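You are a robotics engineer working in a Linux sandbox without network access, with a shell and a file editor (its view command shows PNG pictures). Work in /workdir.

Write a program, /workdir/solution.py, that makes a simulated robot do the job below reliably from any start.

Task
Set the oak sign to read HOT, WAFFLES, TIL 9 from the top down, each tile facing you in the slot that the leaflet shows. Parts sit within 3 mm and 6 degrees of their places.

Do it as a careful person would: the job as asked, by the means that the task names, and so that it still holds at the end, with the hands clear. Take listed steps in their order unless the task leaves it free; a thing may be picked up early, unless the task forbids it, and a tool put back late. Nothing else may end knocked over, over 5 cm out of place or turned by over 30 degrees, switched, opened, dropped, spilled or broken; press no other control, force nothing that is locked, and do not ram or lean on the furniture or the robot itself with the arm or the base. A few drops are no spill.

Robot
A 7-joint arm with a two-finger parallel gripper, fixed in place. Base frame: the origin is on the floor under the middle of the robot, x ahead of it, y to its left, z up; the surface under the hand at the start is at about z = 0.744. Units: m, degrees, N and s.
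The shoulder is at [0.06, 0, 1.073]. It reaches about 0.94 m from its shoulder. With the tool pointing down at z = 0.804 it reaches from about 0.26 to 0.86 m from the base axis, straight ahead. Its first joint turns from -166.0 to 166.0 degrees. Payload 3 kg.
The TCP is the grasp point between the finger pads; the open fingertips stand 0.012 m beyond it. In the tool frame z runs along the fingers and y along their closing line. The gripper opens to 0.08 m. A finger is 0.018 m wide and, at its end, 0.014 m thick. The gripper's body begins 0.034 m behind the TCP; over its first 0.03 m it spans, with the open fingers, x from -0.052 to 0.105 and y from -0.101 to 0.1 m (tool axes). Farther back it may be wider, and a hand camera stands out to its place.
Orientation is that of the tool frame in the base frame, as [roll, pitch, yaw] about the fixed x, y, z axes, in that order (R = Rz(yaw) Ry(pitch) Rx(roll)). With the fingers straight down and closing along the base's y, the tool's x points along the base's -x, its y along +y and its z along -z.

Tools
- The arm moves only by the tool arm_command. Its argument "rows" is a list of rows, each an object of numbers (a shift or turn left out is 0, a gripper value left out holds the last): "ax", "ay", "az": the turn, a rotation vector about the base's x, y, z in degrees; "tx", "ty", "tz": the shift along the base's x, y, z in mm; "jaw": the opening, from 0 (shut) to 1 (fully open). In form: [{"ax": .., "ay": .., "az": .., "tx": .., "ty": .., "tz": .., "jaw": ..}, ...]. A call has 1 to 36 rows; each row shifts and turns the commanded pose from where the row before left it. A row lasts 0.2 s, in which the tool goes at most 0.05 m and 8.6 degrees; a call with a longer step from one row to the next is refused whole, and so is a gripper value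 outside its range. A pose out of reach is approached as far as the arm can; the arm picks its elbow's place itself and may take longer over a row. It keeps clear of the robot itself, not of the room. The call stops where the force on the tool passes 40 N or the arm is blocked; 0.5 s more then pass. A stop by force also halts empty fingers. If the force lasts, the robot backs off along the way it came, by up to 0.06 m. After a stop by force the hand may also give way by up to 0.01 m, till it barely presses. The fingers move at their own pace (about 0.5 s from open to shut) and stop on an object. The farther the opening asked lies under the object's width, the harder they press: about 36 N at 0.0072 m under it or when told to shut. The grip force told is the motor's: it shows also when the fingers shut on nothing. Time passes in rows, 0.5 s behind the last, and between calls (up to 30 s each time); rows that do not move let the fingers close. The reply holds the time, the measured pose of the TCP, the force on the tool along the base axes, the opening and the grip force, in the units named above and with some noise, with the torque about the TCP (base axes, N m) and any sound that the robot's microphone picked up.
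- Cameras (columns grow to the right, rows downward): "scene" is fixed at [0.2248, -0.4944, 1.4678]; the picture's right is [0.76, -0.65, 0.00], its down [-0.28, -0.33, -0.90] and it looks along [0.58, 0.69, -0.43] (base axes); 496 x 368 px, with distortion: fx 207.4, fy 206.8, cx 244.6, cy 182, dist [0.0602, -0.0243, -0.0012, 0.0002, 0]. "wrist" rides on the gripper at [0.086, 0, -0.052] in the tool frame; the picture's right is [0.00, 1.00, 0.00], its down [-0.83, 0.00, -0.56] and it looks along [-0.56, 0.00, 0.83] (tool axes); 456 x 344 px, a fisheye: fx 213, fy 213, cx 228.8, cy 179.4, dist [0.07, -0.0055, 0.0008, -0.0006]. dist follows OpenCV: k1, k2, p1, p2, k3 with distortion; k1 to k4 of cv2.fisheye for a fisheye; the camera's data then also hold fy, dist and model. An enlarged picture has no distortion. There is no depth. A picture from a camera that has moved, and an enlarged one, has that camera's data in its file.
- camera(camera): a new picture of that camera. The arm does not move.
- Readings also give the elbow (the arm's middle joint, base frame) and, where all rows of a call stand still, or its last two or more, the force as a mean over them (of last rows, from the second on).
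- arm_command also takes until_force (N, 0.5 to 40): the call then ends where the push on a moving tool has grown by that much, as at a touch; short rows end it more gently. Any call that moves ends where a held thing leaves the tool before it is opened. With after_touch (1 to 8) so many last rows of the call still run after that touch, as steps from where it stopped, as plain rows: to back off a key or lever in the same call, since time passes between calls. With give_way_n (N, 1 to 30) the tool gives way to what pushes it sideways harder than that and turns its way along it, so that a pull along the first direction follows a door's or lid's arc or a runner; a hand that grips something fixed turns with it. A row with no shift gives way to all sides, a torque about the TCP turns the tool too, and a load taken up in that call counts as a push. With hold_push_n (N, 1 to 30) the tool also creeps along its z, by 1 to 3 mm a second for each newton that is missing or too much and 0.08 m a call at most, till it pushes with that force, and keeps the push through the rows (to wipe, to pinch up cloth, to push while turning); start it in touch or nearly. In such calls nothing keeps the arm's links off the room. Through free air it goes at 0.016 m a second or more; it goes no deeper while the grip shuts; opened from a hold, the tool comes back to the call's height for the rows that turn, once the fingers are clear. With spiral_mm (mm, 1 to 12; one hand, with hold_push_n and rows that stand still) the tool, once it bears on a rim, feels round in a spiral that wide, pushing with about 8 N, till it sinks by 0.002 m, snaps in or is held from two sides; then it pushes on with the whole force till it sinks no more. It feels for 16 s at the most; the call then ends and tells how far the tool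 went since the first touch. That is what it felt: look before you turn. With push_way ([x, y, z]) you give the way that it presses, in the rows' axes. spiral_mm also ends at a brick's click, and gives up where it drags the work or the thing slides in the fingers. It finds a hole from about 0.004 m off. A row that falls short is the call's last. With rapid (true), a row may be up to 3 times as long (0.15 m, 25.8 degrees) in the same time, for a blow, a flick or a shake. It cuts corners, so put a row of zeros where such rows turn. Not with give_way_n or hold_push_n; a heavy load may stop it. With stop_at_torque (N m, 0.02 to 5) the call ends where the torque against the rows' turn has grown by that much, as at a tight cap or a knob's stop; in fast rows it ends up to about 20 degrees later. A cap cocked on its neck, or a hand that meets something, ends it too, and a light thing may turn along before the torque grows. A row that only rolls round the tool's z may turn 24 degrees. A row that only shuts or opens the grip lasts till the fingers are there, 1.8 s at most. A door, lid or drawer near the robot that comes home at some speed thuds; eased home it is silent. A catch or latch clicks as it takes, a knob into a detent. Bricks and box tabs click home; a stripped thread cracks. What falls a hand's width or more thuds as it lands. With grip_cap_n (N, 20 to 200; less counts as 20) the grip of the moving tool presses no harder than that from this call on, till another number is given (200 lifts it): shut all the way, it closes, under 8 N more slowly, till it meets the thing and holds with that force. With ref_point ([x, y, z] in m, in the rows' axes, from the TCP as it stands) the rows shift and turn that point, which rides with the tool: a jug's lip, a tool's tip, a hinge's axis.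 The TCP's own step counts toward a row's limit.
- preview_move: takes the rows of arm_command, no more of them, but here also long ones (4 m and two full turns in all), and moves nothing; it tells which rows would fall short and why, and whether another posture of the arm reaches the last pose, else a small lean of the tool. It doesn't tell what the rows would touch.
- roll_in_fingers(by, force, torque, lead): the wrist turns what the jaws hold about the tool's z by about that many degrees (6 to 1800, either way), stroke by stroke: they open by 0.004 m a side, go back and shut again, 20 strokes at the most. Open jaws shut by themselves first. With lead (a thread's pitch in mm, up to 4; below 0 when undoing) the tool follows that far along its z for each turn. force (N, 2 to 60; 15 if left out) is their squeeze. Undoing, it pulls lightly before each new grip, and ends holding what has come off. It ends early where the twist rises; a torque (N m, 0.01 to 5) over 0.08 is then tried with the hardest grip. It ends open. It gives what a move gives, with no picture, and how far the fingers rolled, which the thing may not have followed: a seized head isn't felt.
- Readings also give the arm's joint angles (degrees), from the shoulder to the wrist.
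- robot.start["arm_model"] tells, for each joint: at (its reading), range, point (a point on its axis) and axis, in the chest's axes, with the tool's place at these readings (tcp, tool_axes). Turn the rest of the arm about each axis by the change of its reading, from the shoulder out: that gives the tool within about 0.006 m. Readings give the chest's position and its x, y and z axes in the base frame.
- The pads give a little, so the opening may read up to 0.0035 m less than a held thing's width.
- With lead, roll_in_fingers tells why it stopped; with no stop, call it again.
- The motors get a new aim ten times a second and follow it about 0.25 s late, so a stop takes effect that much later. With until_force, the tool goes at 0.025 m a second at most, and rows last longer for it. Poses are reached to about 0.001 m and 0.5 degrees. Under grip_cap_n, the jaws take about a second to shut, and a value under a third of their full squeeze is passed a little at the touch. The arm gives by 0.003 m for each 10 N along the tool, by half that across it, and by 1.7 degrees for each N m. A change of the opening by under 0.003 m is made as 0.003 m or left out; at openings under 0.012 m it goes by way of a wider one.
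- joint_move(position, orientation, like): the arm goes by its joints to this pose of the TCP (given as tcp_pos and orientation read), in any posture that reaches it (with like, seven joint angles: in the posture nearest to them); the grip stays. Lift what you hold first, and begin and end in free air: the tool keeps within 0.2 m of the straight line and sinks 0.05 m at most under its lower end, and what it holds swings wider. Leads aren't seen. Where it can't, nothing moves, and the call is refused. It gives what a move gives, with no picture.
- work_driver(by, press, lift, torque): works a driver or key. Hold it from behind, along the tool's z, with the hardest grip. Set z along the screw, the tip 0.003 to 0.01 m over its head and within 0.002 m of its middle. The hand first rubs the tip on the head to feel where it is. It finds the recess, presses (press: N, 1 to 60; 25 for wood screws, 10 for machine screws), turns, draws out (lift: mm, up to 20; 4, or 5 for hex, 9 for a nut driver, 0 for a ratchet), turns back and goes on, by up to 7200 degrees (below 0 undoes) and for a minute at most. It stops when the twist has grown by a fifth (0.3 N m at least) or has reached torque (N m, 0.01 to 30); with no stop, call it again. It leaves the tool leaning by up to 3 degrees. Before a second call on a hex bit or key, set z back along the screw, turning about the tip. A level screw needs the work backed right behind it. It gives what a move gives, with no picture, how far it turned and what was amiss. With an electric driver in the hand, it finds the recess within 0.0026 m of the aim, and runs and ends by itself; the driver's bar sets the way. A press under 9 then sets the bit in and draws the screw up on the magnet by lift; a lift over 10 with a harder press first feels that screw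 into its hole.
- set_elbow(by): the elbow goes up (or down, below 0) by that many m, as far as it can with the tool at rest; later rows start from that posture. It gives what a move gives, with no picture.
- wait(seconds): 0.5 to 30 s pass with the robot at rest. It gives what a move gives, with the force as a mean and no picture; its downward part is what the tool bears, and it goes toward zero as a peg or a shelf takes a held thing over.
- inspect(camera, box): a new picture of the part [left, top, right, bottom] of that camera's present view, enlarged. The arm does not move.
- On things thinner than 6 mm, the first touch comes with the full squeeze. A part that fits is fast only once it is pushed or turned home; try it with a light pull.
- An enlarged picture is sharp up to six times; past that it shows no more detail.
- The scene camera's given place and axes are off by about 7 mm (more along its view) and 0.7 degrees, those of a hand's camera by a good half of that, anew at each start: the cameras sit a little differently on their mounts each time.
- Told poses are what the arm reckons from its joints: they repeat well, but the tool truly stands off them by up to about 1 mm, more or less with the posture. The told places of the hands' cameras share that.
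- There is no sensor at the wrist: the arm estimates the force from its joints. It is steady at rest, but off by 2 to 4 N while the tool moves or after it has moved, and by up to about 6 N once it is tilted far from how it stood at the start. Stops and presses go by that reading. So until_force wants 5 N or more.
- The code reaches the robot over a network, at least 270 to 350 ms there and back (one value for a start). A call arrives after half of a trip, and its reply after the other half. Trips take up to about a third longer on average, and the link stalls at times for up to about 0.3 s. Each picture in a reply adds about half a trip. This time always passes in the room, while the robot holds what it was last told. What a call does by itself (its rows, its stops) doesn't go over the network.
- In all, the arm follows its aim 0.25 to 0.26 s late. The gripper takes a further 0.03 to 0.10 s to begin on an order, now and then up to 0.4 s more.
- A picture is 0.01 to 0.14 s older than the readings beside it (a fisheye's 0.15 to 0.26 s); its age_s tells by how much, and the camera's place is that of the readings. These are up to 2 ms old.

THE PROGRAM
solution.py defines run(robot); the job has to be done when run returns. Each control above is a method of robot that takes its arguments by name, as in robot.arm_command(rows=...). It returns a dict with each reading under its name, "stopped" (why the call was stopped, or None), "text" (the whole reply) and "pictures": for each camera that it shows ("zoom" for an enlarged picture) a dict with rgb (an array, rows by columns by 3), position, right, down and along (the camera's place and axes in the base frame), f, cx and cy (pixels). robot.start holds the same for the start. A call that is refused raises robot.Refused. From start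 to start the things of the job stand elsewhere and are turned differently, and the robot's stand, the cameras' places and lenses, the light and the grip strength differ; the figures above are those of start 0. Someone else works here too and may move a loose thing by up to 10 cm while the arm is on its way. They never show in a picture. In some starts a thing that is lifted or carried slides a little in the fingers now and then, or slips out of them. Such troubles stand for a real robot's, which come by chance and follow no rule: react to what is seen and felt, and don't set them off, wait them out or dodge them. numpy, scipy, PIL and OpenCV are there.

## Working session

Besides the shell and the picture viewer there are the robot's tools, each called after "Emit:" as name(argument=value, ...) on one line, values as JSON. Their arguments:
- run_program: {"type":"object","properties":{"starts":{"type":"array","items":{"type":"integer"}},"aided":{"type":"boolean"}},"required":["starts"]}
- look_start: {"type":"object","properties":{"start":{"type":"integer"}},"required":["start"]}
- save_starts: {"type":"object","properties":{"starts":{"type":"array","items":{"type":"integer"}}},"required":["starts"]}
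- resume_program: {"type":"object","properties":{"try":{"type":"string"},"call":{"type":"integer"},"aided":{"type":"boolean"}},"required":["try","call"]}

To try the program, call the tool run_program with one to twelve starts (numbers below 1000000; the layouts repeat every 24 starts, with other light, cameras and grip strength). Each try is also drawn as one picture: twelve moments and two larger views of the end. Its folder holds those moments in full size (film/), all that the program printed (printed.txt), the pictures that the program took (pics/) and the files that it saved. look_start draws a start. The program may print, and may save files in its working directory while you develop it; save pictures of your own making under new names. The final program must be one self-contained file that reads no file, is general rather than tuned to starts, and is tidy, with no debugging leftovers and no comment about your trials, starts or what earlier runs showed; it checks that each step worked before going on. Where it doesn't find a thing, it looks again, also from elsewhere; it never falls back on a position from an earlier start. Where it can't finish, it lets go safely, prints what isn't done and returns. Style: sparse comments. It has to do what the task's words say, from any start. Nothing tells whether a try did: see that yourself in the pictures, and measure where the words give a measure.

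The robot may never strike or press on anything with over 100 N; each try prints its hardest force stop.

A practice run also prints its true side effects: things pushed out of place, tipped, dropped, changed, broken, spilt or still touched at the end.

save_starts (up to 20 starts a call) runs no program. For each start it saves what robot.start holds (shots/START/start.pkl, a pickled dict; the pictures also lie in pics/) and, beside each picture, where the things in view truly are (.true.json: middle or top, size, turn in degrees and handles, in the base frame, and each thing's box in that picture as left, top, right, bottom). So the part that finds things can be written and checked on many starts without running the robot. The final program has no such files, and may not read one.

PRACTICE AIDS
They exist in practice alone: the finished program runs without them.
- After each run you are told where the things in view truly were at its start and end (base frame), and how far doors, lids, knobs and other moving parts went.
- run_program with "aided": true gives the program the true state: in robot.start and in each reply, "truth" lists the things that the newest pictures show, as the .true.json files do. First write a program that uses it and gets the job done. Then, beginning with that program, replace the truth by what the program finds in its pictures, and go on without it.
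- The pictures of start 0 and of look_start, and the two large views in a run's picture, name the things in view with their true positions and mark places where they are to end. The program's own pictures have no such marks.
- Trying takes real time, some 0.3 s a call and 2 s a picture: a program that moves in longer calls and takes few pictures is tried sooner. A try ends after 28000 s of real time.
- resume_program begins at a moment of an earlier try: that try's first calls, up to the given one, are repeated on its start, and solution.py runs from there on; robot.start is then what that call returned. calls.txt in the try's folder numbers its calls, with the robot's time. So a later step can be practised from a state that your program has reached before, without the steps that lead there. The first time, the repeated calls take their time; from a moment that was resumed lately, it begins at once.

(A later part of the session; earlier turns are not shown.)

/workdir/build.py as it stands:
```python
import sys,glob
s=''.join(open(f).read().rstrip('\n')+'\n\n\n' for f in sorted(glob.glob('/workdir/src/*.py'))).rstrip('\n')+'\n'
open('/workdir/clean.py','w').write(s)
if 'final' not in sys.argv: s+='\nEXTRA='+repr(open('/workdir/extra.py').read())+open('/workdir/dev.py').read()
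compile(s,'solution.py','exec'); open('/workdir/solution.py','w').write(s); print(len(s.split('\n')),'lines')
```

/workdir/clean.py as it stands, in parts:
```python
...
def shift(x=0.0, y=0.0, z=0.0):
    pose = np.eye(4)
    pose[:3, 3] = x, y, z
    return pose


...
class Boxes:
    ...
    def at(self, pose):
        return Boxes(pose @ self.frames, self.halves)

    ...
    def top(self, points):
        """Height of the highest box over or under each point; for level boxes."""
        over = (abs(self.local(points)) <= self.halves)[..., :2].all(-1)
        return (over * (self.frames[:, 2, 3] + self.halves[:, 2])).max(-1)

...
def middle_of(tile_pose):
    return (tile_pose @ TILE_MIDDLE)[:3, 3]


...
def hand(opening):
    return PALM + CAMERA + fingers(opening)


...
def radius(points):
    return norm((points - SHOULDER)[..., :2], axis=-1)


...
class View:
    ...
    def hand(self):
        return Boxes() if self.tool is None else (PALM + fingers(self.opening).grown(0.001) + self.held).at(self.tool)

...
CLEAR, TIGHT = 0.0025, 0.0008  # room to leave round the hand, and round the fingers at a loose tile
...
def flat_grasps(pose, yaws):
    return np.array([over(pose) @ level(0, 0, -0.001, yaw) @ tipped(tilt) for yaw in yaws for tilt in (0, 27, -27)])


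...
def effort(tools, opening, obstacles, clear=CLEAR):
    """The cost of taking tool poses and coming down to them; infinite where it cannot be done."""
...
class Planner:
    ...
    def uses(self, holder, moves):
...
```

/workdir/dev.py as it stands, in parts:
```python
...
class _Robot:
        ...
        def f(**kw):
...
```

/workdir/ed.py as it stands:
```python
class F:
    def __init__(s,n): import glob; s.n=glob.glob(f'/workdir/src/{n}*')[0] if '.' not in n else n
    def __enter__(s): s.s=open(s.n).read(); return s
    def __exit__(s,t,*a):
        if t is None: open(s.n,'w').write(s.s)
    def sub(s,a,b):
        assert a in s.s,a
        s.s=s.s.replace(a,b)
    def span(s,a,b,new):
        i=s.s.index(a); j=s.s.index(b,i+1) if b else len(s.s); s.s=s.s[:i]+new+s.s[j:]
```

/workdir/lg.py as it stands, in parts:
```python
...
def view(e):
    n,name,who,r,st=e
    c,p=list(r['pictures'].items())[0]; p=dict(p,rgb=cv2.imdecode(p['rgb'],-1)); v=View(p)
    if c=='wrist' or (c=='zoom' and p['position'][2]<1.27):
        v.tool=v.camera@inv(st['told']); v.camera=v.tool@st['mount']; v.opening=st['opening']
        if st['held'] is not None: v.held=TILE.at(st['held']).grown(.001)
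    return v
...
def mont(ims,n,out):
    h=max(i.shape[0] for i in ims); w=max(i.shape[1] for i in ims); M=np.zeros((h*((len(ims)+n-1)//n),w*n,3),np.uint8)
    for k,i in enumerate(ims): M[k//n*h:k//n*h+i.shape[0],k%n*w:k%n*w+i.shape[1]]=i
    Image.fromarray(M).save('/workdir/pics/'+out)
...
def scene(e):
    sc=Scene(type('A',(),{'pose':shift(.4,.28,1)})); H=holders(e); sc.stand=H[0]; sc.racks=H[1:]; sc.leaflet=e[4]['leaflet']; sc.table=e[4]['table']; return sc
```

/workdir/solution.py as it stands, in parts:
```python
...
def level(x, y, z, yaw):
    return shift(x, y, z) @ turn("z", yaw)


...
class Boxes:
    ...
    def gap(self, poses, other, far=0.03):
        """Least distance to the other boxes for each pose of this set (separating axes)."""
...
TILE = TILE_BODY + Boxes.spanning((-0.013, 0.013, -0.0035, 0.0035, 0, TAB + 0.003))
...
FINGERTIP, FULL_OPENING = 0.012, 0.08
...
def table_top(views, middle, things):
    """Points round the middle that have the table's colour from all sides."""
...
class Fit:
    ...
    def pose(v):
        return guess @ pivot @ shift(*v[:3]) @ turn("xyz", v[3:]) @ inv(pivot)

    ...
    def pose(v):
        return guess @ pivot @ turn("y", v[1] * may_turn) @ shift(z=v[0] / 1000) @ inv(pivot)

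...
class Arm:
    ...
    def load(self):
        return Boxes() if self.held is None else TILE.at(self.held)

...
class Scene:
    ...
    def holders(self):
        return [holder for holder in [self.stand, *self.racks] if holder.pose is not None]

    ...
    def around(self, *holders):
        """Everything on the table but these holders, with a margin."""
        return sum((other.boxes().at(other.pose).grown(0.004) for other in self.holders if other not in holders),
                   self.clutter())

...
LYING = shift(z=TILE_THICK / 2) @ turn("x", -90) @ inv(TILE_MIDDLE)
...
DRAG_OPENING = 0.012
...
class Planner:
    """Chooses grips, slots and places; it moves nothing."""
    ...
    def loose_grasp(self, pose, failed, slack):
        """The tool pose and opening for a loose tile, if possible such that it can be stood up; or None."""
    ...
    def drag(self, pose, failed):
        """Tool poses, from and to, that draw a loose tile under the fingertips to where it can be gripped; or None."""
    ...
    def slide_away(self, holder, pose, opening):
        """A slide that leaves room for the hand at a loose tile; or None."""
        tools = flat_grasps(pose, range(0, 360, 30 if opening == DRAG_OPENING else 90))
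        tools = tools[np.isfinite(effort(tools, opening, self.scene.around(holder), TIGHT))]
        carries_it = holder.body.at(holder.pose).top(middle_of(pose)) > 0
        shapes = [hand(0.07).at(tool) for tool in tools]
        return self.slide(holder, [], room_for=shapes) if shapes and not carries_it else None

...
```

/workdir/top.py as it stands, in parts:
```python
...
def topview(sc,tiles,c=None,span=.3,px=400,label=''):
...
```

Emit:
run_program(starts=[480000,480026,480052,480078,480104,480130,480156,480182,480208,480234,480260,480286])

```text
start 480000: the program ran to its end; ended at 584 s after 272 calls; force stops 0; side effects: none; picture: runs/029_start480000/film.png
truly, at the start (base frame, m): oak sign stand middle [0.747, 0.021, 0.8], turned -27.0 degrees; letter a tile middle [0.765, -0.311, 0.784], turned 105.0 degrees; letter e tile middle [0.75, -0.257, 0.784], turned 105.0 degrees; letter f tile middle [0.736, -0.203, 0.784], turned 105.0 degrees; letter f tile middle [0.832, -0.294, 0.784], turned 105.0 degrees; letter h tile middle [0.818, -0.239, 0.784], turned 105.0 degrees; letter i tile middle [0.804, -0.185, 0.784], turned 105.0 degrees; letter l tile middle [0.9, -0.276, 0.784], turned 105.0 degrees; letter l tile middle [0.886, -0.222, 0.784], turned 105.0 degrees; letter o tile middle [0.585, 0.258, 0.784], turned 84.0 degrees; letter s tile middle [0.596, 0.369, 0.784], turned 84.0 degrees; letter t tile middle [0.655, 0.251, 0.784], turned 84.0 degrees; letter t tile middle [0.66, 0.307, 0.784], turned 84.0 degrees; letter w tile middle [0.666, 0.362, 0.784], turned 84.0 degrees; number nine tile middle [0.73, 0.3, 0.784], turned 84.0 degrees; waffle sign leaflet middle [0.387, 0.153, 0.881], turned 96.0 degrees
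truly, at the end (base frame, m): oak sign stand middle [0.747, 0.021, 0.8], turned -27.0 degrees; letter a tile middle [0.663, 0.05, 0.828], turned -27.0 degrees; letter e tile middle [0.82, -0.03, 0.828], turned -27.0 degrees; letter f tile middle [0.741, 0.01, 0.828], turned -27.0 degrees; letter f tile middle [0.702, 0.03, 0.828], turned -27.0 degrees; letter h tile middle [0.725, 0.075, 0.87], turned -27.0 degrees; letter i tile middle [0.679, -0.015, 0.786], turned -27.0 degrees; letter l tile middle [0.78, -0.01, 0.828], turned -27.0 degrees; letter l tile middle [0.718, -0.034, 0.786], turned -27.0 degrees; letter o tile middle [0.764, 0.055, 0.87], turned -27.0 degrees; letter s tile middle [0.859, -0.049, 0.828], turned -27.0 degrees; letter t tile middle [0.64, 0.006, 0.786], turned -27.0 degrees; letter t tile middle [0.803, 0.035, 0.87], turned -27.0 degrees; letter w tile middle [0.623, 0.07, 0.828], turned -27.0 degrees; number nine tile middle [0.797, -0.074, 0.786], turned -27.0 degrees; number six tile middle [0.724, 0.244, 0.784], turned 84.0 degrees

start 480026: the program ran to its end; ended at 602 s after 267 calls; force stops 0; side effects: none; picture: runs/029_start480026/film.png
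truly, at the start (base frame, m): oak sign stand middle [0.671, -0.229, 0.795], turned -98.0 degrees; letter a tile middle [0.566, -0.568, 0.778], turned 75.0 degrees; letter e tile middle [0.581, -0.514, 0.778], turned 75.0 degrees; letter f tile middle [0.595, -0.46, 0.778], turned 75.0 degrees; letter f tile middle [0.634, -0.587, 0.778], turned 75.0 degrees; letter h tile middle [0.648, -0.533, 0.778], turned 75.0 degrees; letter i tile middle [0.663, -0.479, 0.778], turned 75.0 degrees; letter l tile middle [0.701, -0.605, 0.778], turned 75.0 degrees; letter l tile middle [0.716, -0.551, 0.778], turned 75.0 degrees; letter o tile middle [0.625, 0.054, 0.778], turned 104.0 degrees; letter s tile middle [0.598, 0.163, 0.778], turned 104.0 degrees; letter t tile middle [0.693, 0.071, 0.778], turned 104.0 degrees; letter t tile middle [0.679, 0.126, 0.778], turned 104.0 degrees; letter w tile middle [0.666, 0.18, 0.778], turned 104.0 degrees; number nine tile middle [0.747, 0.143, 0.778], turned 104.0 degrees; waffle sign leaflet middle [0.403, 0.097, 0.875], turned 85.0 degrees
truly, at the end (base frame, m): oak sign stand middle [0.671, -0.229, 0.795], turned -98.0 degrees; letter a tile middle [0.672, -0.14, 0.822], turned -98.0 degrees; letter e tile middle [0.647, -0.314, 0.822], turned -98.0 degrees; letter f tile middle [0.659, -0.227, 0.822], turned -99.0 degrees; letter f tile middle [0.665, -0.184, 0.822], turned -99.0 degrees; letter h tile middle [0.715, -0.191, 0.864], turned -98.0 degrees; letter i tile middle [0.616, -0.177, 0.78], turned -98.0 degrees; letter l tile middle [0.653, -0.271, 0.822], turned -98.0 degrees; letter l tile middle [0.61, -0.22, 0.78], turned -98.0 degrees; letter o tile middle [0.709, -0.234, 0.864], turned -98.0 degrees;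 letter s tile middle [0.64, -0.358, 0.822], turned -98.0 degrees; letter t tile middle [0.702, -0.278, 0.864], turned -98.0 degrees; letter t tile middle [0.622, -0.133, 0.78], turned -99.0 degrees; letter w tile middle [0.679, -0.097, 0.822], turned -99.0 degrees; number nine tile middle [0.597, -0.307, 0.78], turned -98.0 degrees; letter p tile middle [0.611, 0.109, 0.778], turned 104.0 degrees

start 480052: the program ran to its end; ended at 542 s after 277 calls; force stops 0; side effects: none; picture: runs/029_start480052/film.png
truly, at the start (base frame, m): oak sign stand middle [0.339, 0.665, 0.784], turned -127.0 degrees; letter a tile middle [0.169, 0.868, 0.767], turned -57.0 degrees; letter e tile middle [0.199, 0.821, 0.767], turned -57.0 degrees; letter f tile middle [0.229, 0.773, 0.767], turned -57.0 degrees; letter f tile middle [0.11, 0.83, 0.767], turned -57.0 degrees; letter h tile middle [0.14, 0.783, 0.767], turned -57.0 degrees; letter i tile middle [0.17, 0.736, 0.767], turned -57.0 degrees; letter l tile middle [0.051, 0.792, 0.767], turned -57.0 degrees; letter l tile middle [0.081, 0.745, 0.767], turned -57.0 degrees; letter o tile middle [0.606, 0.575, 0.767], turned -79.0 degrees; letter s tile middle [0.628, 0.465, 0.767], turned -79.0 degrees; letter t tile middle [0.538, 0.561, 0.767], turned -79.0 degrees; letter t tile middle [0.549, 0.506, 0.767], turned -79.0 degrees; letter w tile middle [0.56, 0.451, 0.767], turned -79.0 degrees; number nine tile middle [0.48, 0.493, 0.767], turned -79.0 degrees; number six tile middle [0.469, 0.548, 0.767], turned -79.0 degrees
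truly, at the end (base frame, m): oak sign stand middle [0.334, 0.658, 0.784], turned -127.0 degrees; letter a tile middle [0.378, 0.735, 0.811], turned -127.0 degrees; letter e tile middle [0.271, 0.596, 0.811], turned -127.0 degrees; letter f tile middle [0.325, 0.665, 0.811], turned -128.0 degrees; letter f tile middle [0.351, 0.7, 0.811], turned -128.0 degrees; letter h tile middle [0.391, 0.67, 0.853], turned -127.0 degrees; letter i tile middle [0.311, 0.731, 0.769], turned -127.0 degrees; letter l tile middle [0.298, 0.631, 0.811], turned -127.0 degrees; letter l tile middle [0.285, 0.696, 0.769], turned -127.0 degrees; letter o tile middle [0.364, 0.635, 0.853], turned -127.0 degrees; letter s tile middle [0.245, 0.561, 0.811], turned -127.0 degrees; letter t tile middle [0.338, 0.601, 0.853], turned -127.0 degrees; letter t tile middle [0.338, 0.766, 0.769], turned -127.0 degrees; letter w tile middle [0.405, 0.77, 0.811], turned -127.0 degrees; number nine tile middle [0.231, 0.626, 0.769], turned -127.0 degrees; tile holder middle [0.14, 0.783, 0.741], turned -58.0 degrees

start 480078: the program ran to its end; ended at 756 s after 368 calls; force stops 0; side effects: none; picture: runs/029_start480078/film.png
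truly, at the start (base frame, m): oak sign stand middle [0.58, 0.545, 0.798], turned -127.0 degrees; letter a tile middle [0.729, 0.218, 0.782], turned 123.0 degrees; letter e tile middle [0.699, 0.266, 0.782], turned 123.0 degrees; letter f tile middle [0.668, 0.313, 0.782], turned 123.0 degrees; letter f tile middle [0.788, 0.256, 0.782], turned 123.0 degrees; letter h tile middle [0.758, 0.303, 0.782], turned 123.0 degrees; letter i tile middle [0.727, 0.35, 0.782], turned 123.0 degrees; letter l tile middle [0.847, 0.294, 0.782], turned 123.0 degrees; letter l tile middle [0.817, 0.341, 0.782], turned 123.0 degrees; letter o tile middle [0.372, 0.658, 0.782], turned 157.0 degrees; letter s tile middle [0.269, 0.702, 0.782], turned 157.0 degrees; letter t tile middle [0.399, 0.723, 0.782], turned 157.0 degrees; letter t tile middle [0.348, 0.744, 0.782], turned 157.0 degrees; letter w tile middle [0.296, 0.766, 0.782], turned 157.0 degrees; number nine tile middle [0.375, 0.809, 0.782], turned 157.0 degrees; waffle sign leaflet middle [0.164, 0.579, 0.879], turned 136.0 degrees
truly, at the end (base frame, m): oak sign stand middle [0.571, 0.534, 0.798], turned -129.0 degrees; letter a tile middle [0.616, 0.61, 0.826], turned -129.0 degrees; letter e tile middle [0.507, 0.473, 0.826], turned -129.0 degrees; letter f tile middle [0.561, 0.541, 0.826], turned -129.0 degrees; letter f tile middle [0.589, 0.575, 0.826], turned -129.0 degrees; letter h tile middle [0.627, 0.544, 0.868], turned -129.0 degrees; letter i tile middle [0.549, 0.607, 0.784], turned -129.0 degrees; letter l tile middle [0.534, 0.507, 0.826], turned -129.0 degrees; letter l tile middle [0.522, 0.572, 0.784], turned -129.0 degrees; letter o tile middle [0.601, 0.51, 0.868], turned -129.0 degrees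; letter s tile middle [0.48, 0.438, 0.826], turned -129.0 degrees; letter t tile middle [0.577, 0.642, 0.784], turned -129.0 degrees; letter t tile middle [0.573, 0.475, 0.868], turned -129.0 degrees; letter w tile middle [0.643, 0.644, 0.826], turned -128.0 degrees; number nine tile middle [0.467, 0.504, 0.784], turned -129.0 degrees; number six tile middle [0.434, 0.78, 0.782], turned 153.0 degrees
Trying again: a tile slipped out of the fingers.

start 480104: the program ran to its end; ended at 571 s after 282 calls; force stops 0; side effects: none; picture: runs/029_start480104/film.png
truly, at the start (base frame, m): oak sign stand middle [0.718, -0.22, 0.792], turned 150.0 degrees; letter a tile middle [0.549, -0.518, 0.776], turned 55.0 degrees; letter e tile middle [0.581, -0.472, 0.776], turned 55.0 degrees; letter f tile middle [0.613, -0.426, 0.776], turned 55.0 degrees; letter f tile middle [0.607, -0.558, 0.776], turned 55.0 degrees; letter h tile middle [0.639, -0.512, 0.776], turned 55.0 degrees; letter i tile middle [0.671, -0.466, 0.776], turned 55.0 degrees; letter l tile middle [0.664, -0.598, 0.776], turned 55.0 degrees; letter l tile middle [0.696, -0.552, 0.776], turned 55.0 degrees; letter o tile middle [0.62, 0.054, 0.776], turned 70.0 degrees; letter s tile middle [0.658, 0.16, 0.776], turned 70.0 degrees; letter t tile middle [0.686, 0.031, 0.776], turned 70.0 degrees; letter t tile middle [0.705, 0.083, 0.776], turned 70.0 degrees; letter w tile middle [0.724, 0.136, 0.776], turned 70.0 degrees; number nine tile middle [0.77, 0.06, 0.776], turned 70.0 degrees; waffle sign leaflet middle [0.376, -0.022, 0.873], turned 86.0 degrees
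truly, at the end (base frame, m): oak sign stand middle [0.718, -0.22, 0.792], turned 150.0 degrees; letter a tile middle [0.801, -0.253, 0.82], turned 150.0 degrees; letter e tile middle [0.648, -0.165, 0.82], turned 150.0 degrees; letter f tile middle [0.725, -0.209, 0.82], turned 150.0 degrees; letter f tile middle [0.763, -0.231, 0.82], turned 150.0 degrees; letter h tile middle [0.737, -0.274, 0.862], turned 150.0 degrees; letter i tile middle [0.787, -0.187, 0.778], turned 150.0 degrees; letter l tile middle [0.686, -0.187, 0.82], turned 150.0 degrees; letter l tile middle [0.75, -0.166, 0.778], turned 150.0 degrees; letter o tile middle [0.699, -0.252, 0.862], turned 150.0 degrees; letter s tile middle [0.61, -0.143, 0.82], turned 150.0 degrees; letter t tile middle [0.826, -0.209, 0.778], turned 150.0 degrees; letter t tile middle [0.661, -0.23, 0.862], turned 150.0 degrees; letter w tile middle [0.838, -0.275, 0.82], turned 150.0 degrees; number nine tile middle [0.673, -0.122, 0.778], turned 150.0 degrees; number six tile middle [0.751, 0.007, 0.776], turned 70.0 degrees

start 480130: the program ran to its end; ended at 2584 s after 1001 calls; force stops 0; side effects: none; picture: runs/029_start480130/film.png
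truly, at the start (base frame, m): oak sign stand middle [0.769, -0.146, 0.8], turned -16.0 degrees; letter a tile middle [0.549, -0.457, 0.783], turned 85.0 degrees; letter e tile middle [0.553, -0.402, 0.783], turned 85.0 degrees; letter f tile middle [0.558, -0.346, 0.783], turned 85.0 degrees; letter f tile middle [0.618, -0.463, 0.783], turned 85.0 degrees; letter h tile middle [0.623, -0.408, 0.783], turned 85.0 degrees; letter i tile middle [0.628, -0.352, 0.783], turned 85.0 degrees; letter l tile middle [0.688, -0.469, 0.783], turned 85.0 degrees; letter l tile middle [0.693, -0.413, 0.783], turned 85.0 degrees; letter o tile middle [0.679, 0.046, 0.783], turned 73.0 degrees; letter s tile middle [0.712, 0.153, 0.783], turned 73.0 degrees; letter t tile middle [0.746, 0.026, 0.783], turned 73.0 degrees; letter t tile middle [0.762, 0.079, 0.783], turned 73.0 degrees; letter w tile middle [0.779, 0.133, 0.783], turned 73.0 degrees; number nine tile middle [0.829, 0.059, 0.783], turned 73.0 degrees
truly, at the end (base frame, m): oak sign stand middle [0.769, -0.146, 0.8], turned -16.0 degrees; letter a tile middle [0.682, -0.133, 0.827], turned -17.0 degrees; letter e tile middle [0.851, -0.183, 0.827], turned -17.0 degrees; letter f tile middle [0.766, -0.158, 0.827], turned -17.0 degrees; letter f tile middle [0.723, -0.145, 0.827], turned -16.0 degrees; letter h tile middle [0.737, -0.097, 0.869], turned -16.0 degrees; letter i tile middle [0.71, -0.193, 0.785], turned -17.0 degrees; letter l tile middle [0.752, -0.206, 0.785], turned -17.0 degrees; letter l tile middle [0.808, -0.17, 0.827], turned -17.0 degrees; letter o tile middle [0.711, -0.02, 0.751], turned 51.0 degrees; letter s tile middle [0.892, -0.195, 0.827], turned -17.0 degrees; letter t tile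 middle [0.667, -0.181, 0.785], turned -17.0 degrees; letter t tile middle [0.822, -0.122, 0.869], turned -17.0 degrees; letter w tile middle [0.639, -0.12, 0.827], turned -17.0 degrees; number nine tile middle [0.836, -0.231, 0.785], turned -16.0 degrees; letter m tile middle [0.698, -0.358, 0.783], turned 85.0 degrees
Trying again: a tile slipped out of the fingers.
Trying again: the fingers did not find what they were to hold.
A loose tile cannot be picked up as things stand.
Trying again: a tile slipped out of the fingers.
A loose tile cannot be picked up as things stand.
A loose tile cannot be picked up as things stand.
A loose tile cannot be picked up as things stand.
A loose tile cannot be picked up as things stand.
Not done: O in row 1, slot 4.

start 480156: the program ran to its end; ended at 633 s after 305 calls; force stops 0; side effects: none; picture: runs/029_start480156/film.png
truly, at the start (base frame, m): oak sign stand middle [0.795, -0.059, 0.794], turned 93.0 degrees; letter a tile middle [0.655, -0.452, 0.778], turned 116.0 degrees; letter e tile middle [0.63, -0.402, 0.778], turned 116.0 degrees; letter f tile middle [0.605, -0.352, 0.778], turned 116.0 degrees; letter f tile middle [0.718, -0.421, 0.778], turned 116.0 degrees; letter h tile middle [0.693, -0.371, 0.778], turned 116.0 degrees; letter i tile middle [0.668, -0.321, 0.778], turned 116.0 degrees; letter l tile middle [0.78, -0.39, 0.778], turned 116.0 degrees; letter l tile middle [0.755, -0.34, 0.778], turned 116.0 degrees; letter o tile middle [0.74, 0.176, 0.778], turned 119.0 degrees; letter s tile middle [0.686, 0.274, 0.778], turned 119.0 degrees; letter t tile middle [0.801, 0.21, 0.778], turned 119.0 degrees; letter t tile middle [0.774, 0.259, 0.778], turned 119.0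 degrees; letter w tile middle [0.747, 0.308, 0.778], turned 119.0 degrees; number nine tile middle [0.835, 0.293, 0.778], turned 119.0 degrees; waffle sign leaflet middle [0.514, 0.173, 0.875], turned 107.0 degrees
truly, at the end (base frame, m): oak sign stand middle [0.797, -0.062, 0.794], turned 93.0 degrees; letter a tile middle [0.814, -0.149, 0.822], turned 93.0 degrees; letter e tile middle [0.804, 0.026, 0.822], turned 93.0 degrees; letter f tile middle [0.809, -0.062, 0.822], turned 93.0 degrees; letter f tile middle [0.812, -0.106, 0.822], turned 93.0 degrees; letter h tile middle [0.762, -0.109, 0.864], turned 93.0 degrees; letter i tile middle [0.862, -0.102, 0.78], turned 93.0 degrees; letter l tile middle [0.807, -0.018, 0.822], turned 93.0 degrees; letter l tile middle [0.859, -0.058, 0.78], turned 93.0 degrees; letter o tile middle [0.76, -0.065, 0.864], turned 93.0 degrees; letter s tile middle [0.802, 0.07, 0.822], turned 93.0 degrees; letter t tile middle [0.757, -0.021, 0.864], turned 93.0 degrees; letter t tile middle [0.864, -0.146, 0.78], turned 93.0 degrees; letter w tile middle [0.817, -0.193, 0.822], turned 93.0 degrees; number nine tile middle [0.854, 0.03, 0.78], turned 93.0 degrees; letter m tile middle [0.731, -0.29, 0.778], turned 116.0 degrees

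start 480182: the program ran to its end; ended at 576 s after 287 calls; force stops 0; side effects: none; picture: runs/029_start480182/film.png
truly, at the start (base frame, m): oak sign stand middle [0.811, -0.038, 0.801], turned 54.0 degrees; letter a tile middle [0.649, -0.416, 0.785], turned 81.0 degrees; letter e tile middle [0.657, -0.361, 0.785], turned 81.0 degrees; letter f tile middle [0.666, -0.306, 0.785], turned 81.0 degrees; letter f tile middle [0.718, -0.427, 0.785], turned 81.0 degrees; letter h tile middle [0.727, -0.372, 0.785], turned 81.0 degrees; letter i tile middle [0.735, -0.316, 0.785], turned 81.0 degrees; letter l tile middle [0.787, -0.438, 0.785], turned 81.0 degrees; letter l tile middle [0.796, -0.383, 0.785], turned 81.0 degrees; letter o tile middle [0.688, 0.226, 0.785], turned 124.0 degrees; letter s tile middle [0.626, 0.319, 0.785], turned 124.0 degrees; letter t tile middle [0.747, 0.264, 0.785], turned 124.0 degrees; letter t tile middle [0.716, 0.311, 0.785], turned 124.0 degrees; letter w tile middle [0.685, 0.358, 0.785], turned 124.0 degrees; number nine tile middle [0.774, 0.35, 0.785], turned 124.0 degrees; waffle sign leaflet middle [0.405, 0.197, 0.882], turned 85.0 degrees
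truly, at the end (base frame, m): oak sign stand middle [0.808, -0.042, 0.801], turned 55.0 degrees; letter a tile middle [0.768, -0.12, 0.829], turned 55.0 degrees; letter e tile middle [0.868, 0.024, 0.829], turned 55.0 degrees; letter f tile middle [0.818, -0.048, 0.829], turned 55.0 degrees; letter f tile middle [0.793, -0.084, 0.829], turned 55.0 degrees; letter h tile middle [0.752, -0.056, 0.871], turned 55.0 degrees; letter i tile middle [0.834, -0.113, 0.787], turned 55.0 degrees; letter l tile middle [0.843, -0.012, 0.829], turned 55.0 degrees; letter l tile middle [0.859, -0.077, 0.787], turned 55.0 degrees; letter o tile middle [0.777, -0.02, 0.871], turned 55.0 degrees; letter s tile middle [0.893, 0.06, 0.829], turned 55.0 degrees; letter t tile middle [0.802, 0.016, 0.871], turned 56.0 degrees; letter t tile middle [0.809, -0.149, 0.787], turned 55.0 degrees; letter w tile middle [0.743, -0.156, 0.829], turned 55.0 degrees; number nine tile middle [0.91, -0.005, 0.787], turned 55.0 degrees; letter m tile middle [0.804, -0.332, 0.785], turned 78.0 degrees

start 480208: the program ran to its end; ended at 793 s after 383 calls; force stops 1, the hardest at 40 N; side effects: none; picture: runs/029_start480208/film.png
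truly, at the start (base frame, m): oak sign stand middle [0.586, 0.588, 0.786], turned 46.0 degrees; letter a tile middle [0.679, 0.252, 0.769], turned 104.0 degrees; letter e tile middle [0.665, 0.307, 0.769], turned 104.0 degrees; letter f tile middle [0.652, 0.361, 0.769], turned 104.0 degrees; letter f tile middle [0.747, 0.269, 0.769], turned 104.0 degrees; letter h tile middle [0.733, 0.324, 0.769], turned 104.0 degrees; letter i tile middle [0.72, 0.378, 0.769], turned 104.0 degrees; letter l tile middle [0.815, 0.286, 0.769], turned 104.0 degrees; letter l tile middle [0.801, 0.34, 0.769], turned 104.0 degrees; letter o tile middle [0.328, 0.645, 0.769], turned 130.0 degrees; letter s tile middle [0.257, 0.731, 0.769], turned 130.0 degrees; letter t tile middle [0.382, 0.69, 0.769], turned 130.0 degrees; letter t tile middle [0.346, 0.733, 0.769], turned 130.0 degrees; letter w tile middle [0.311, 0.776, 0.769], turned 130.0 degrees; number nine tile middle [0.4, 0.778, 0.769], turned 130.0 degrees; tile holder middle [0.733, 0.324, 0.743], turned 104.0 degrees
truly, at the end (base frame, m): oak sign stand middle [0.584, 0.565, 0.786], turned 36.0 degrees; letter a tile middle [0.52, 0.504, 0.813], turned 36.0 degrees; letter e tile middle [0.663, 0.606, 0.813], turned 36.0 degrees; letter f tile middle [0.592, 0.555, 0.813], turned 36.0 degrees; letter f tile middle [0.556, 0.529, 0.813], turned 36.0 degrees; letter h tile middle [0.527, 0.569, 0.855], turned 36.0 degrees; letter i tile middle [0.585, 0.489, 0.771], turned 36.0 degrees; letter l tile middle [0.621, 0.514, 0.771], turned 36.0 degrees; letter l tile middle [0.627, 0.58, 0.813], turned 36.0 degrees; letter o tile middle [0.562, 0.595, 0.855], turned 36.0 degrees; letter s tile middle [0.699,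 0.631, 0.813], turned 36.0 degrees; letter t tile middle [0.55, 0.463, 0.771], turned 36.0 degrees; letter t tile middle [0.598, 0.621, 0.855], turned 36.0 degrees; letter w tile middle [0.485, 0.478, 0.813], turned 36.0 degrees; number nine tile middle [0.693, 0.566, 0.771], turned 36.0 degrees; tile holder middle [0.731, 0.321, 0.743], turned 101.0 degrees
Trying again: a tile slipped out of the fingers.

start 480234: the program ran to its end; ended at 689 s after 327 calls; force stops 0; side effects: none; picture: runs/029_start480234/film.png
truly, at the start (base frame, m): oak sign stand middle [0.706, 0.46, 0.793], turned 21.0 degrees; letter a tile middle [0.849, 0.087, 0.777], turned 167.0 degrees; letter e tile middle [0.794, 0.099, 0.777], turned 167.0 degrees; letter f tile middle [0.739, 0.111, 0.777], turned 167.0 degrees; letter f tile middle [0.864, 0.155, 0.777], turned 167.0 degrees; letter h tile middle [0.809, 0.167, 0.777], turned 167.0 degrees; letter i tile middle [0.755, 0.18, 0.777], turned 167.0 degrees; letter l tile middle [0.879, 0.223, 0.777], turned 167.0 degrees; letter l tile middle [0.825, 0.236, 0.777], turned 167.0 degrees; letter o tile middle [0.439, 0.565, 0.777], turned 114.0 degrees; letter s tile middle [0.393, 0.667, 0.777], turned 114.0 degrees; letter t tile middle [0.503, 0.594, 0.777], turned 114.0 degrees; letter t tile middle [0.48, 0.645, 0.777], turned 114.0 degrees; letter w tile middle [0.457, 0.696, 0.777], turned 114.0 degrees; number nine tile middle [0.544, 0.674, 0.777], turned 114.0 degrees; waffle sign leaflet middle [0.311, 0.366, 0.874], turned 147.0 degrees
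truly, at the end (base frame, m): oak sign stand middle [0.701, 0.45, 0.793], turned 19.0 degrees; letter a tile middle [0.622, 0.409, 0.821], turned 19.0 degrees; letter e tile middle [0.787, 0.467, 0.821], turned 19.0 degrees; letter f tile middle [0.704, 0.438, 0.821], turned 19.0 degrees; letter f tile middle [0.664, 0.424, 0.821], turned 19.0 degrees; letter h tile middle [0.647, 0.471, 0.863], turned 19.0 degrees; letter i tile middle [0.68, 0.376, 0.779], turned 19.0 degrees; letter l tile middle [0.746, 0.452, 0.821], turned 19.0 degrees; letter l tile middle [0.721, 0.391, 0.779], turned 19.0 degrees; letter o tile middle [0.688, 0.485, 0.863], turned 19.0 degrees; letter s tile middle [0.829, 0.482, 0.821], turned 19.0 degrees; letter t tile middle [0.639, 0.362, 0.779], turned 19.0 degrees; letter t tile middle [0.729, 0.5, 0.863], turned 19.0 degrees; letter w tile middle [0.581, 0.394, 0.821], turned 19.0 degrees; number nine tile middle [0.804, 0.42, 0.779], turned 19.0 degrees; letter m tile middle [0.773, 0.248, 0.777], turned 167.0 degrees

start 480260: the program ran to its end; ended at 536 s after 248 calls; force stops 0; side effects: none; picture: runs/029_start480260/film.png
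truly, at the start (base frame, m): oak sign stand middle [0.621, 0.441, 0.794], turned -7.0 degrees; letter a tile middle [0.761, 0.032, 0.777], turned 140.0 degrees; letter e tile middle [0.718, 0.068, 0.777], turned 140.0 degrees; letter f tile middle [0.675, 0.104, 0.777], turned 140.0 degrees; letter f tile middle [0.806, 0.086, 0.777], turned 140.0 degrees; letter h tile middle [0.763, 0.122, 0.777], turned 140.0 degrees; letter i tile middle [0.72, 0.158, 0.777], turned 140.0 degrees; letter l tile middle [0.851, 0.139, 0.777], turned 140.0 degrees; letter l tile middle [0.808, 0.175, 0.777], turned 140.0 degrees; letter o tile middle [0.365, 0.567, 0.777], turned 133.0 degrees; letter s tile middle [0.29, 0.649, 0.777], turned 133.0 degrees; letter t tile middle [0.417, 0.614, 0.777], turned 133.0 degrees; letter t tile middle [0.379, 0.655, 0.777], turned 133.0 degrees; letter w tile middle [0.341, 0.697, 0.777], turned 133.0 degrees; number nine tile middle [0.431, 0.703, 0.777], turned 133.0 degrees; waffle sign leaflet middle [0.272, 0.334, 0.875], turned 142.0 degrees
truly, at the end (base frame, m): oak sign stand middle [0.621, 0.441, 0.794], turned -7.0 degrees; letter a tile middle [0.532, 0.441, 0.821], turned -7.0 degrees; letter e tile middle [0.707, 0.417, 0.821], turned -7.0 degrees; letter f tile middle [0.62, 0.429, 0.821], turned -7.0 degrees; letter f tile middle [0.576, 0.435, 0.821], turned -8.0 degrees; letter h tile middle [0.583, 0.484, 0.863], turned -8.0 degrees; letter i tile middle [0.57, 0.385, 0.779], turned -7.0 degrees; letter l tile middle [0.663, 0.423, 0.821], turned -7.0 degrees; letter l tile middle [0.613, 0.379, 0.779], turned -7.0 degrees; letter o tile middle [0.626, 0.479, 0.863], turned -8.0 degrees; letter s tile middle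 [0.751, 0.411, 0.821], turned -7.0 degrees; letter t tile middle [0.526, 0.391, 0.779], turned -7.0 degrees; letter t tile middle [0.669, 0.473, 0.863], turned -7.0 degrees; letter w tile middle [0.489, 0.446, 0.821], turned -7.0 degrees; number nine tile middle [0.7, 0.368, 0.779], turned -8.0 degrees; waffle sign leaflet middle [0.272, 0.334, 0.875], turned 142.0 degrees

start 480286: the program ran to its end; ended at 723 s after 311 calls; force stops 0; side effects: none; picture: runs/029_start480286/film.png
truly, at the start (base frame, m): oak sign stand middle [0.801, -0.136, 0.79], turned -15.0 degrees; letter a tile middle [0.461, -0.478, 0.773], turned 49.0 degrees; letter e tile middle [0.498, -0.436, 0.773], turned 49.0 degrees; letter f tile middle [0.535, -0.394, 0.773], turned 49.0 degrees; letter f tile middle [0.514, -0.524, 0.773], turned 49.0 degrees; letter h tile middle [0.551, -0.482, 0.773], turned 49.0 degrees; letter i tile middle [0.588, -0.44, 0.773], turned 49.0 degrees; letter l tile middle [0.566, -0.571, 0.773], turned 49.0 degrees; letter l tile middle [0.603, -0.529, 0.773], turned 49.0 degrees; letter o tile middle [0.704, 0.042, 0.773], turned 101.0 degrees; letter s tile middle [0.683, 0.152, 0.773], turned 101.0 degrees; letter t tile middle [0.772, 0.055, 0.773], turned 101.0 degrees; letter t tile middle [0.762, 0.11, 0.773], turned 101.0 degrees; letter w tile middle [0.752, 0.165, 0.773], turned 101.0 degrees; number nine tile middle [0.831, 0.123, 0.773], turned 101.0 degrees; waffle sign leaflet middle [0.435, 0.062, 0.87], turned 73.0 degrees
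truly, at the end (base frame, m): oak sign stand middle [0.786, -0.131, 0.79], turned -15.0 degrees; letter a tile middle [0.699, -0.119, 0.817], turned -15.0 degrees; letter e tile middle [0.868, -0.165, 0.817], turned -15.0 degrees; letter f tile middle [0.783, -0.142, 0.817], turned -15.0 degrees; letter f tile middle [0.741, -0.131, 0.817], turned -15.0 degrees; letter h tile middle [0.754, -0.083, 0.859], turned -15.0 degrees; letter i tile middle [0.728, -0.179, 0.775], turned -15.0 degrees; letter l tile middle [0.826, -0.154, 0.817], turned -15.0 degrees; letter l tile middle [0.77, -0.191, 0.775], turned -15.0 degrees; letter o tile middle [0.796, -0.095, 0.859], turned -15.0 degrees; letter s tile middle [0.91, -0.177, 0.817], turned -15.0 degrees; letter t tile middle [0.838, -0.106, 0.859], turned -15.0 degrees; letter t tile middle [0.686, -0.168, 0.775], turned -15.0 degrees; letter w tile middle [0.656, -0.108, 0.817], turned -15.0 degrees; number nine tile middle [0.855, -0.214, 0.775], turned -15.0 degrees; number six tile middle [0.841, 0.068, 0.773], turned 101.0 degrees
```

View /workdir/runs/029_start480130/film.png

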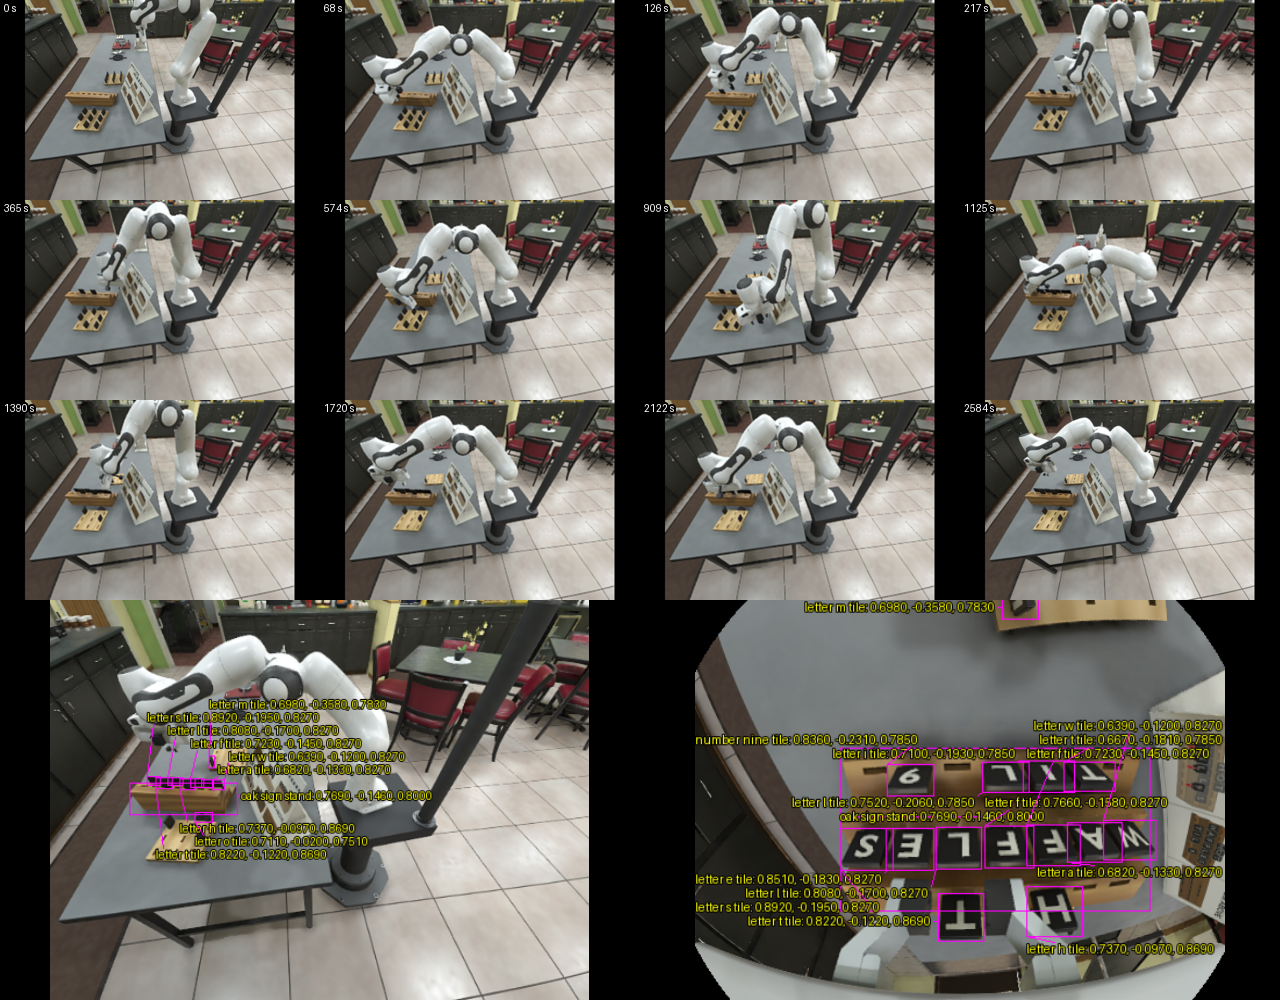

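```bash
cd /workdir; head -5 runs/029_start480208/calls.txt | cut -c1-200; grep -n -i "stop" runs/029_start480208/calls.txt | cut -c1-200 | head; cat top.py
```

```text
1 5.1 s arm_command
2 5.4 s camera
3 9.5 s arm_command
4 9.8 s camera
5 13.5 s arm_command
from lg import *
def topview(sc,tiles,c=None,span=.3,px=400,label=''):
    c=middle_of(tiles[0]) if c is None else c
    im=np.full((px,px,3),255,np.uint8)
    def P(p): q=(np.asarray(p)[...,:2]-c[:2])/span*px/2; return np.int32(np.stack([px/2-q[...,1],px/2-q[...,0]],-1))
    def bx(B,col):
        for f,h in zip(B.frames,B.halves):
            hull=cv2.convexHull(P(Boxes(f,h).corners())); cv2.fillPoly(im,[hull],col); cv2.polylines(im,[hull],True,(90,90,90))
    bx(sc.clutter(),(170,200,255))
    for h in sc.holders: bx(Boxes(h.body.frames[::-1],h.body.halves[::-1]).at(h.pose),(230,200,140)); bx(h.tile_boxes().at(h.pose),(0,0,0))
    for T in tiles: bx(TILE.at(T),(255,0,0))
    for r in (.4,.6,.8): cv2.circle(im,tuple(P(SHOULDER).tolist()),int(r/span*px/2),(0,170,0))
    cv2.putText(im,label,(4,16),0,.5,(0,0,200)); cv2.rectangle(im,(0,0),(px-1,px-1),(0,0,0))
    return im
def flat(x,y,z,up): return level(x,y,z-.0035,bearing(np.array(up))-90)@LYING
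```

```bash
cd /workdir && cp solution.py solution_final29.py && cat > t28.py <<'E'
from top import *
L=load(27,2050); ims=[]
for e in (L[40],L[max(L)]):
  for yaw in (51,141):
    sc=scene(e); T=level(.711,-.02,sc.table,yaw)@LYING
    vs=[view(L[k]) for k in sorted(L)[:9] if L[k][1]=='camera']
    for v in vs: v.camera=v.tool@e[4]['mount']
    sc.on_table=np.r_[sc.on_table,table_top(vs,sc.stand.pose[:3,3],sc.around())]
    ims.append(topview(sc,[T],span=.4))
    pl=Planner(sc); t=time.time(); o=[yaw,'gap',TILE.gap(T[None],sc.around()),'grasp',pl.loose_grasp(T,[],0) is not None,'drag',pl.drag(T,[]) is not None]
    sc.strays=[T]
    for op,h in product((FULL_OPENING,DRAG_OPENING),sc.holders[::-1]):
        r=pl.slide_away(h,T,op); o+=[h.name,None if r is None else (np.round((r[2]-h.pose)[:2,3]*1e3))]
    print(*o,f'{time.time()-t:.0f}s')
mont(ims,4,'stuck130.png')
E
python t28.py; ls runs/029_start480130/pics | wc -l;  ls runs/029_start480130/pics | tail -30 | tr '\n' ' '
```

```text
51 gap [-0.01] grasp False drag False rack None rack None stand None rack None rack None stand None 1s
141 gap [-0.01] grasp False drag False rack None rack None stand None rack None rack None stand None 4s
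51 gap [-0.01] grasp False drag False rack None rack None stand None rack None rack None stand None 1s
141 gap [-0.01] grasp False drag False rack None rack None stand None rack None rack None stand None 3s
784
970_wrist.json 970_wrist.png 972_zoom.json 972_zoom.png 974_zoom.json 974_zoom.png 976_zoom.json 976_zoom.png 978_zoom.json 978_zoom.png 980_zoom.json 980_zoom.png 982_zoom.json 982_zoom.png 984_zoom.json 984_zoom.png 986_zoom.json 986_zoom.png 989_zoom.json 989_zoom.png 991_zoom.json 991_zoom.png 993_zoom.json 993_zoom.png 995_zoom.json 995_zoom.png 997_zoom.json 997_zoom.png 999_zoom.json 999_zoom.png 
```

View /workdir/pics/stuck130.png

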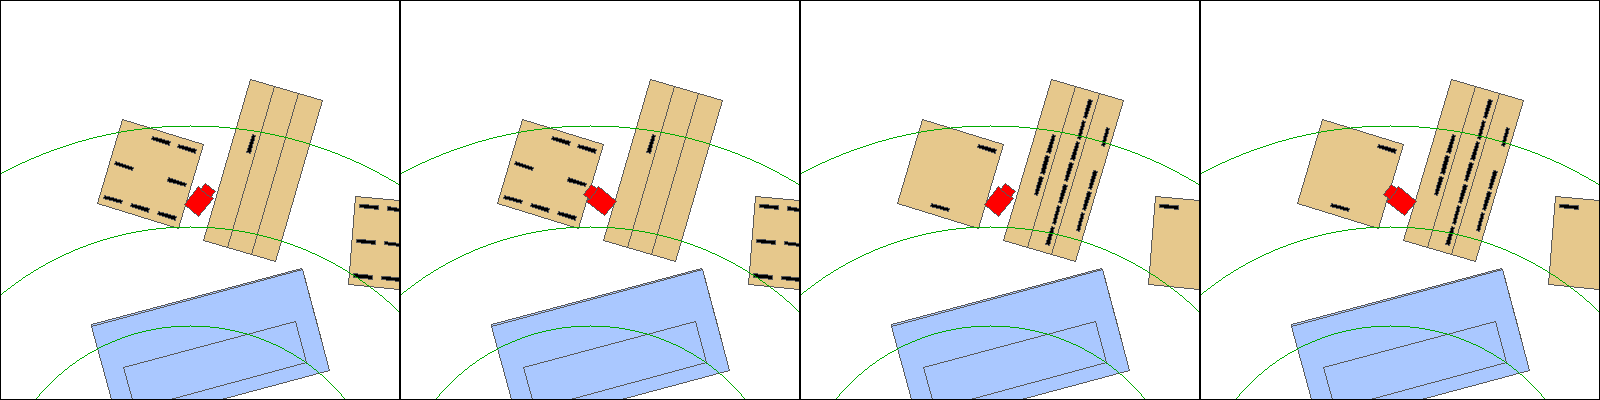

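```bash
cd /workdir && cat > t29.py <<'E'
from top import *
L=load(27,2050)
def mk(e,yaw):
    sc=scene(e); T=level(.711,-.02,sc.table,yaw)@LYING
    vs=[view(L[k]) for k in sorted(L)[:9] if L[k][1]=='camera']
    for v in vs: v.camera=v.tool@e[4]['mount']
    sc.on_table=np.r_[sc.on_table,table_top(vs,sc.stand.pose[:3,3],sc.around())]
    return sc,T
if __name__=='__main__':
  for e in (L[40],L[max(L)]):
    sc,T=mk(e,51); pl=Planner(sc)
    for strays in ([],[T]):
      sc.strays=strays
      for op in (FULL_OPENING,DRAG_OPENING):
        tools=flat_grasps(T,range(0,360,30 if op==DRAG_OPENING else 90))
        print(len(strays),op,[int(np.isfinite(effort(tools,op,sc.around(*hs),TIGHT)).sum()) for hs in ([sc.stand],[sc.racks[0]],[sc.racks[1]],sc.holders)])
E
python t29.py
```

```text
0 0.08 [0, 0, 0, 10]
0 0.012 [2, 0, 0, 32]
1 0.08 [0, 0, 0, 10]
1 0.012 [0, 0, 0, 0]
0 0.08 [0, 0, 0, 10]
0 0.012 [2, 0, 0, 32]
1 0.08 [0, 0, 0, 10]
1 0.012 [0, 0, 0, 0]
```

```bash
cd /workdir && cat > e3.py <<'E'
from ed import F
with F('e') as f:
    f.span("    def slide_away(self","    def uses(self",'''    def slide_away(self, pose):
        """A holder and its slide that leave room to grip or drag a loose tile, or are a first step to that; or None."""
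        scene = self.scene
        grips, presses = flat_grasps(pose, (90, 270, 0, 180)), shift(z=0.007) @ flat_grasps(pose, range(0, 360, 30))
        for tools, opening, also in ((grips, 0.07, []), (presses, DRAG_OPENING, []), (grips, 0.07, scene.holders)):
            for holder in scene.holders[::-1]:
                usable = tools[np.isfinite(effort(tools, opening, scene.around(holder, *also), TIGHT))]
                shapes = [hand(0.07).at(tool) for tool in (usable[:1] if also else usable)]
                carries_it = holder.body.at(holder.pose).top(middle_of(pose)) > 0
                slide = self.slide(holder, [], room_for=shapes) if shapes and not carries_it else None
                if slide:
                    return holder, slide
        return None

''')
    f.sub("((grips, 0.07, []), (presses, DRAG_OPENING, []), (grips, 0.07, scene.holders)):","ways:")
    f.sub("        for tools, opening, also in ways:","        ways = (grips, FULL_OPENING, []), (presses, DRAG_OPENING, []), (grips, FULL_OPENING, scene.holders)\n        for tools, opening, also in ways:")
with F('f') as f:
    f.span("        for opening, holder in product((FULL_OPENING, DRAG","    def postpone",'''        holder, slide = self.plan.slide_away(pose) or (None, None)
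        if slide:
            self.attempts.append(holder.pose @ slide[0])
            self.slide(holder, *slide)
        return slide is not None

''')
E
python e3.py && python build.py && cat > t30.py <<'E'
from t29 import *
import sys
def rescue(sc,T):
    pl=Planner(sc); o=[]
    for _ in range(6):
        sc.strays=[]
        if pl.loose_grasp(T,[],0) is not None: return o+['grasp']
        d=pl.drag(T,[])
        if d is not None: T=d[1]@inv(d[0])@T; o.append('drag'); continue
        sc.strays=[T]; r=pl.slide_away(T)
        if r is None:
            sc.strays=[]; return o+['tight' if pl.loose_grasp(T,[],.002) is not None else 'STUCK']
        h,s=r; o.append(f'{h.name}{norm((s[2]-h.pose)[:2,3])*1e3:.0f}'); h.pose=s[2]
    return o+['LOOP']
if __name__=='__main__':
  for e in (L[40],L[max(L)]):
    for yaw in (51,141): print(rescue(*mk(e,yaw)))
  for i,(s,n,sc,T) in enumerate(pickle.load(open('stuck.pkl','rb'))): print(s,n,rescue(sc,T))
E
python t30.py
cat > t31.py <<'E'
from t30 import *
run=int(sys.argv[1]); rng=np.random.default_rng(run); bad=[]; import copy,collections; C=collections.Counter()
for d in sorted(glob.glob(f'runs/{run:03d}_start*')):
    s=int(d.split('start')[1]); L=load(run,s); sc0=scene(L[100]); first=scene(L[next(k for k in sorted(L) if len(L[k][4]['holders'])==3)])
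    for h,g in zip(sc0.holders,first.holders): h.home=g.pose
    vs=[view(L[k]) for k in sorted(L)[:9] if L[k][1]=='camera']
    for v in vs: v.camera=v.tool@L[100][4]['mount']
    sc0.on_table=np.r_[sc0.on_table,table_top(vs,first.stand.pose[:3,3],first.around())]; sc0.arm=None
    n=0
    while n<10:
        a=sc0.racks[n%2].pose[:3,3]; p=a+rng.uniform(0,1)*(sc0.stand.pose[:3,3]-a)+rng.normal(0,.06,3)
        T=level(*p[:2],sc0.table,rng.uniform(0,360))@LYING
        if TILE.gap(T[None],sc0.around())[0]<-.004: continue
        n+=1; sc=copy.deepcopy(sc0); o=rescue(sc,T); C[' '.join(x.rstrip('0123456789') for x in o)]+=1
        if o[-1] in('STUCK','LOOP'): bad.append((s,o,copy.deepcopy(sc0),T))
print(C); pickle.dump(bad,open(f'bad{run}.pkl','wb'))
E
(OMP_NUM_THREADS=1 python t31.py 27 & OMP_NUM_THREADS=1 python t31.py 28; wait)
```

```text
2154 lines
['stand95', 'grasp']
['stand95', 'grasp']
['stand75', 'grasp']
['stand75', 'grasp']
1001 119 ['STUCK']
1001 316 ['STUCK']
1001 360 ['STUCK']
Counter({'grasp': 86, 'stand grasp': 22, 'drag grasp': 5, 'rack grasp': 4, 'STUCK': 1, 'rack stand grasp': 1, 'stand drag grasp': 1})
Counter({'grasp': 73, 'stand grasp': 17, 'rack grasp': 13, 'drag grasp': 9, 'STUCK': 4, 'rack stand grasp': 3, 'stand drag grasp': 1})
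```

```bash
cd /workdir && python - <<'E'
from top import *
B=pickle.load(open('bad27.pkl','rb'))+pickle.load(open('bad28.pkl','rb'))+[(s,'',sc,T) for s,n,sc,T in pickle.load(open('stuck.pkl','rb'))][:1]
mont([topview(sc,[T],span=.4,px=330,label=f'{s} r={radius(middle_of(T)):.2f}') for s,o,sc,T in B],3,'bad.png')
E
```

```text
(no output)
```

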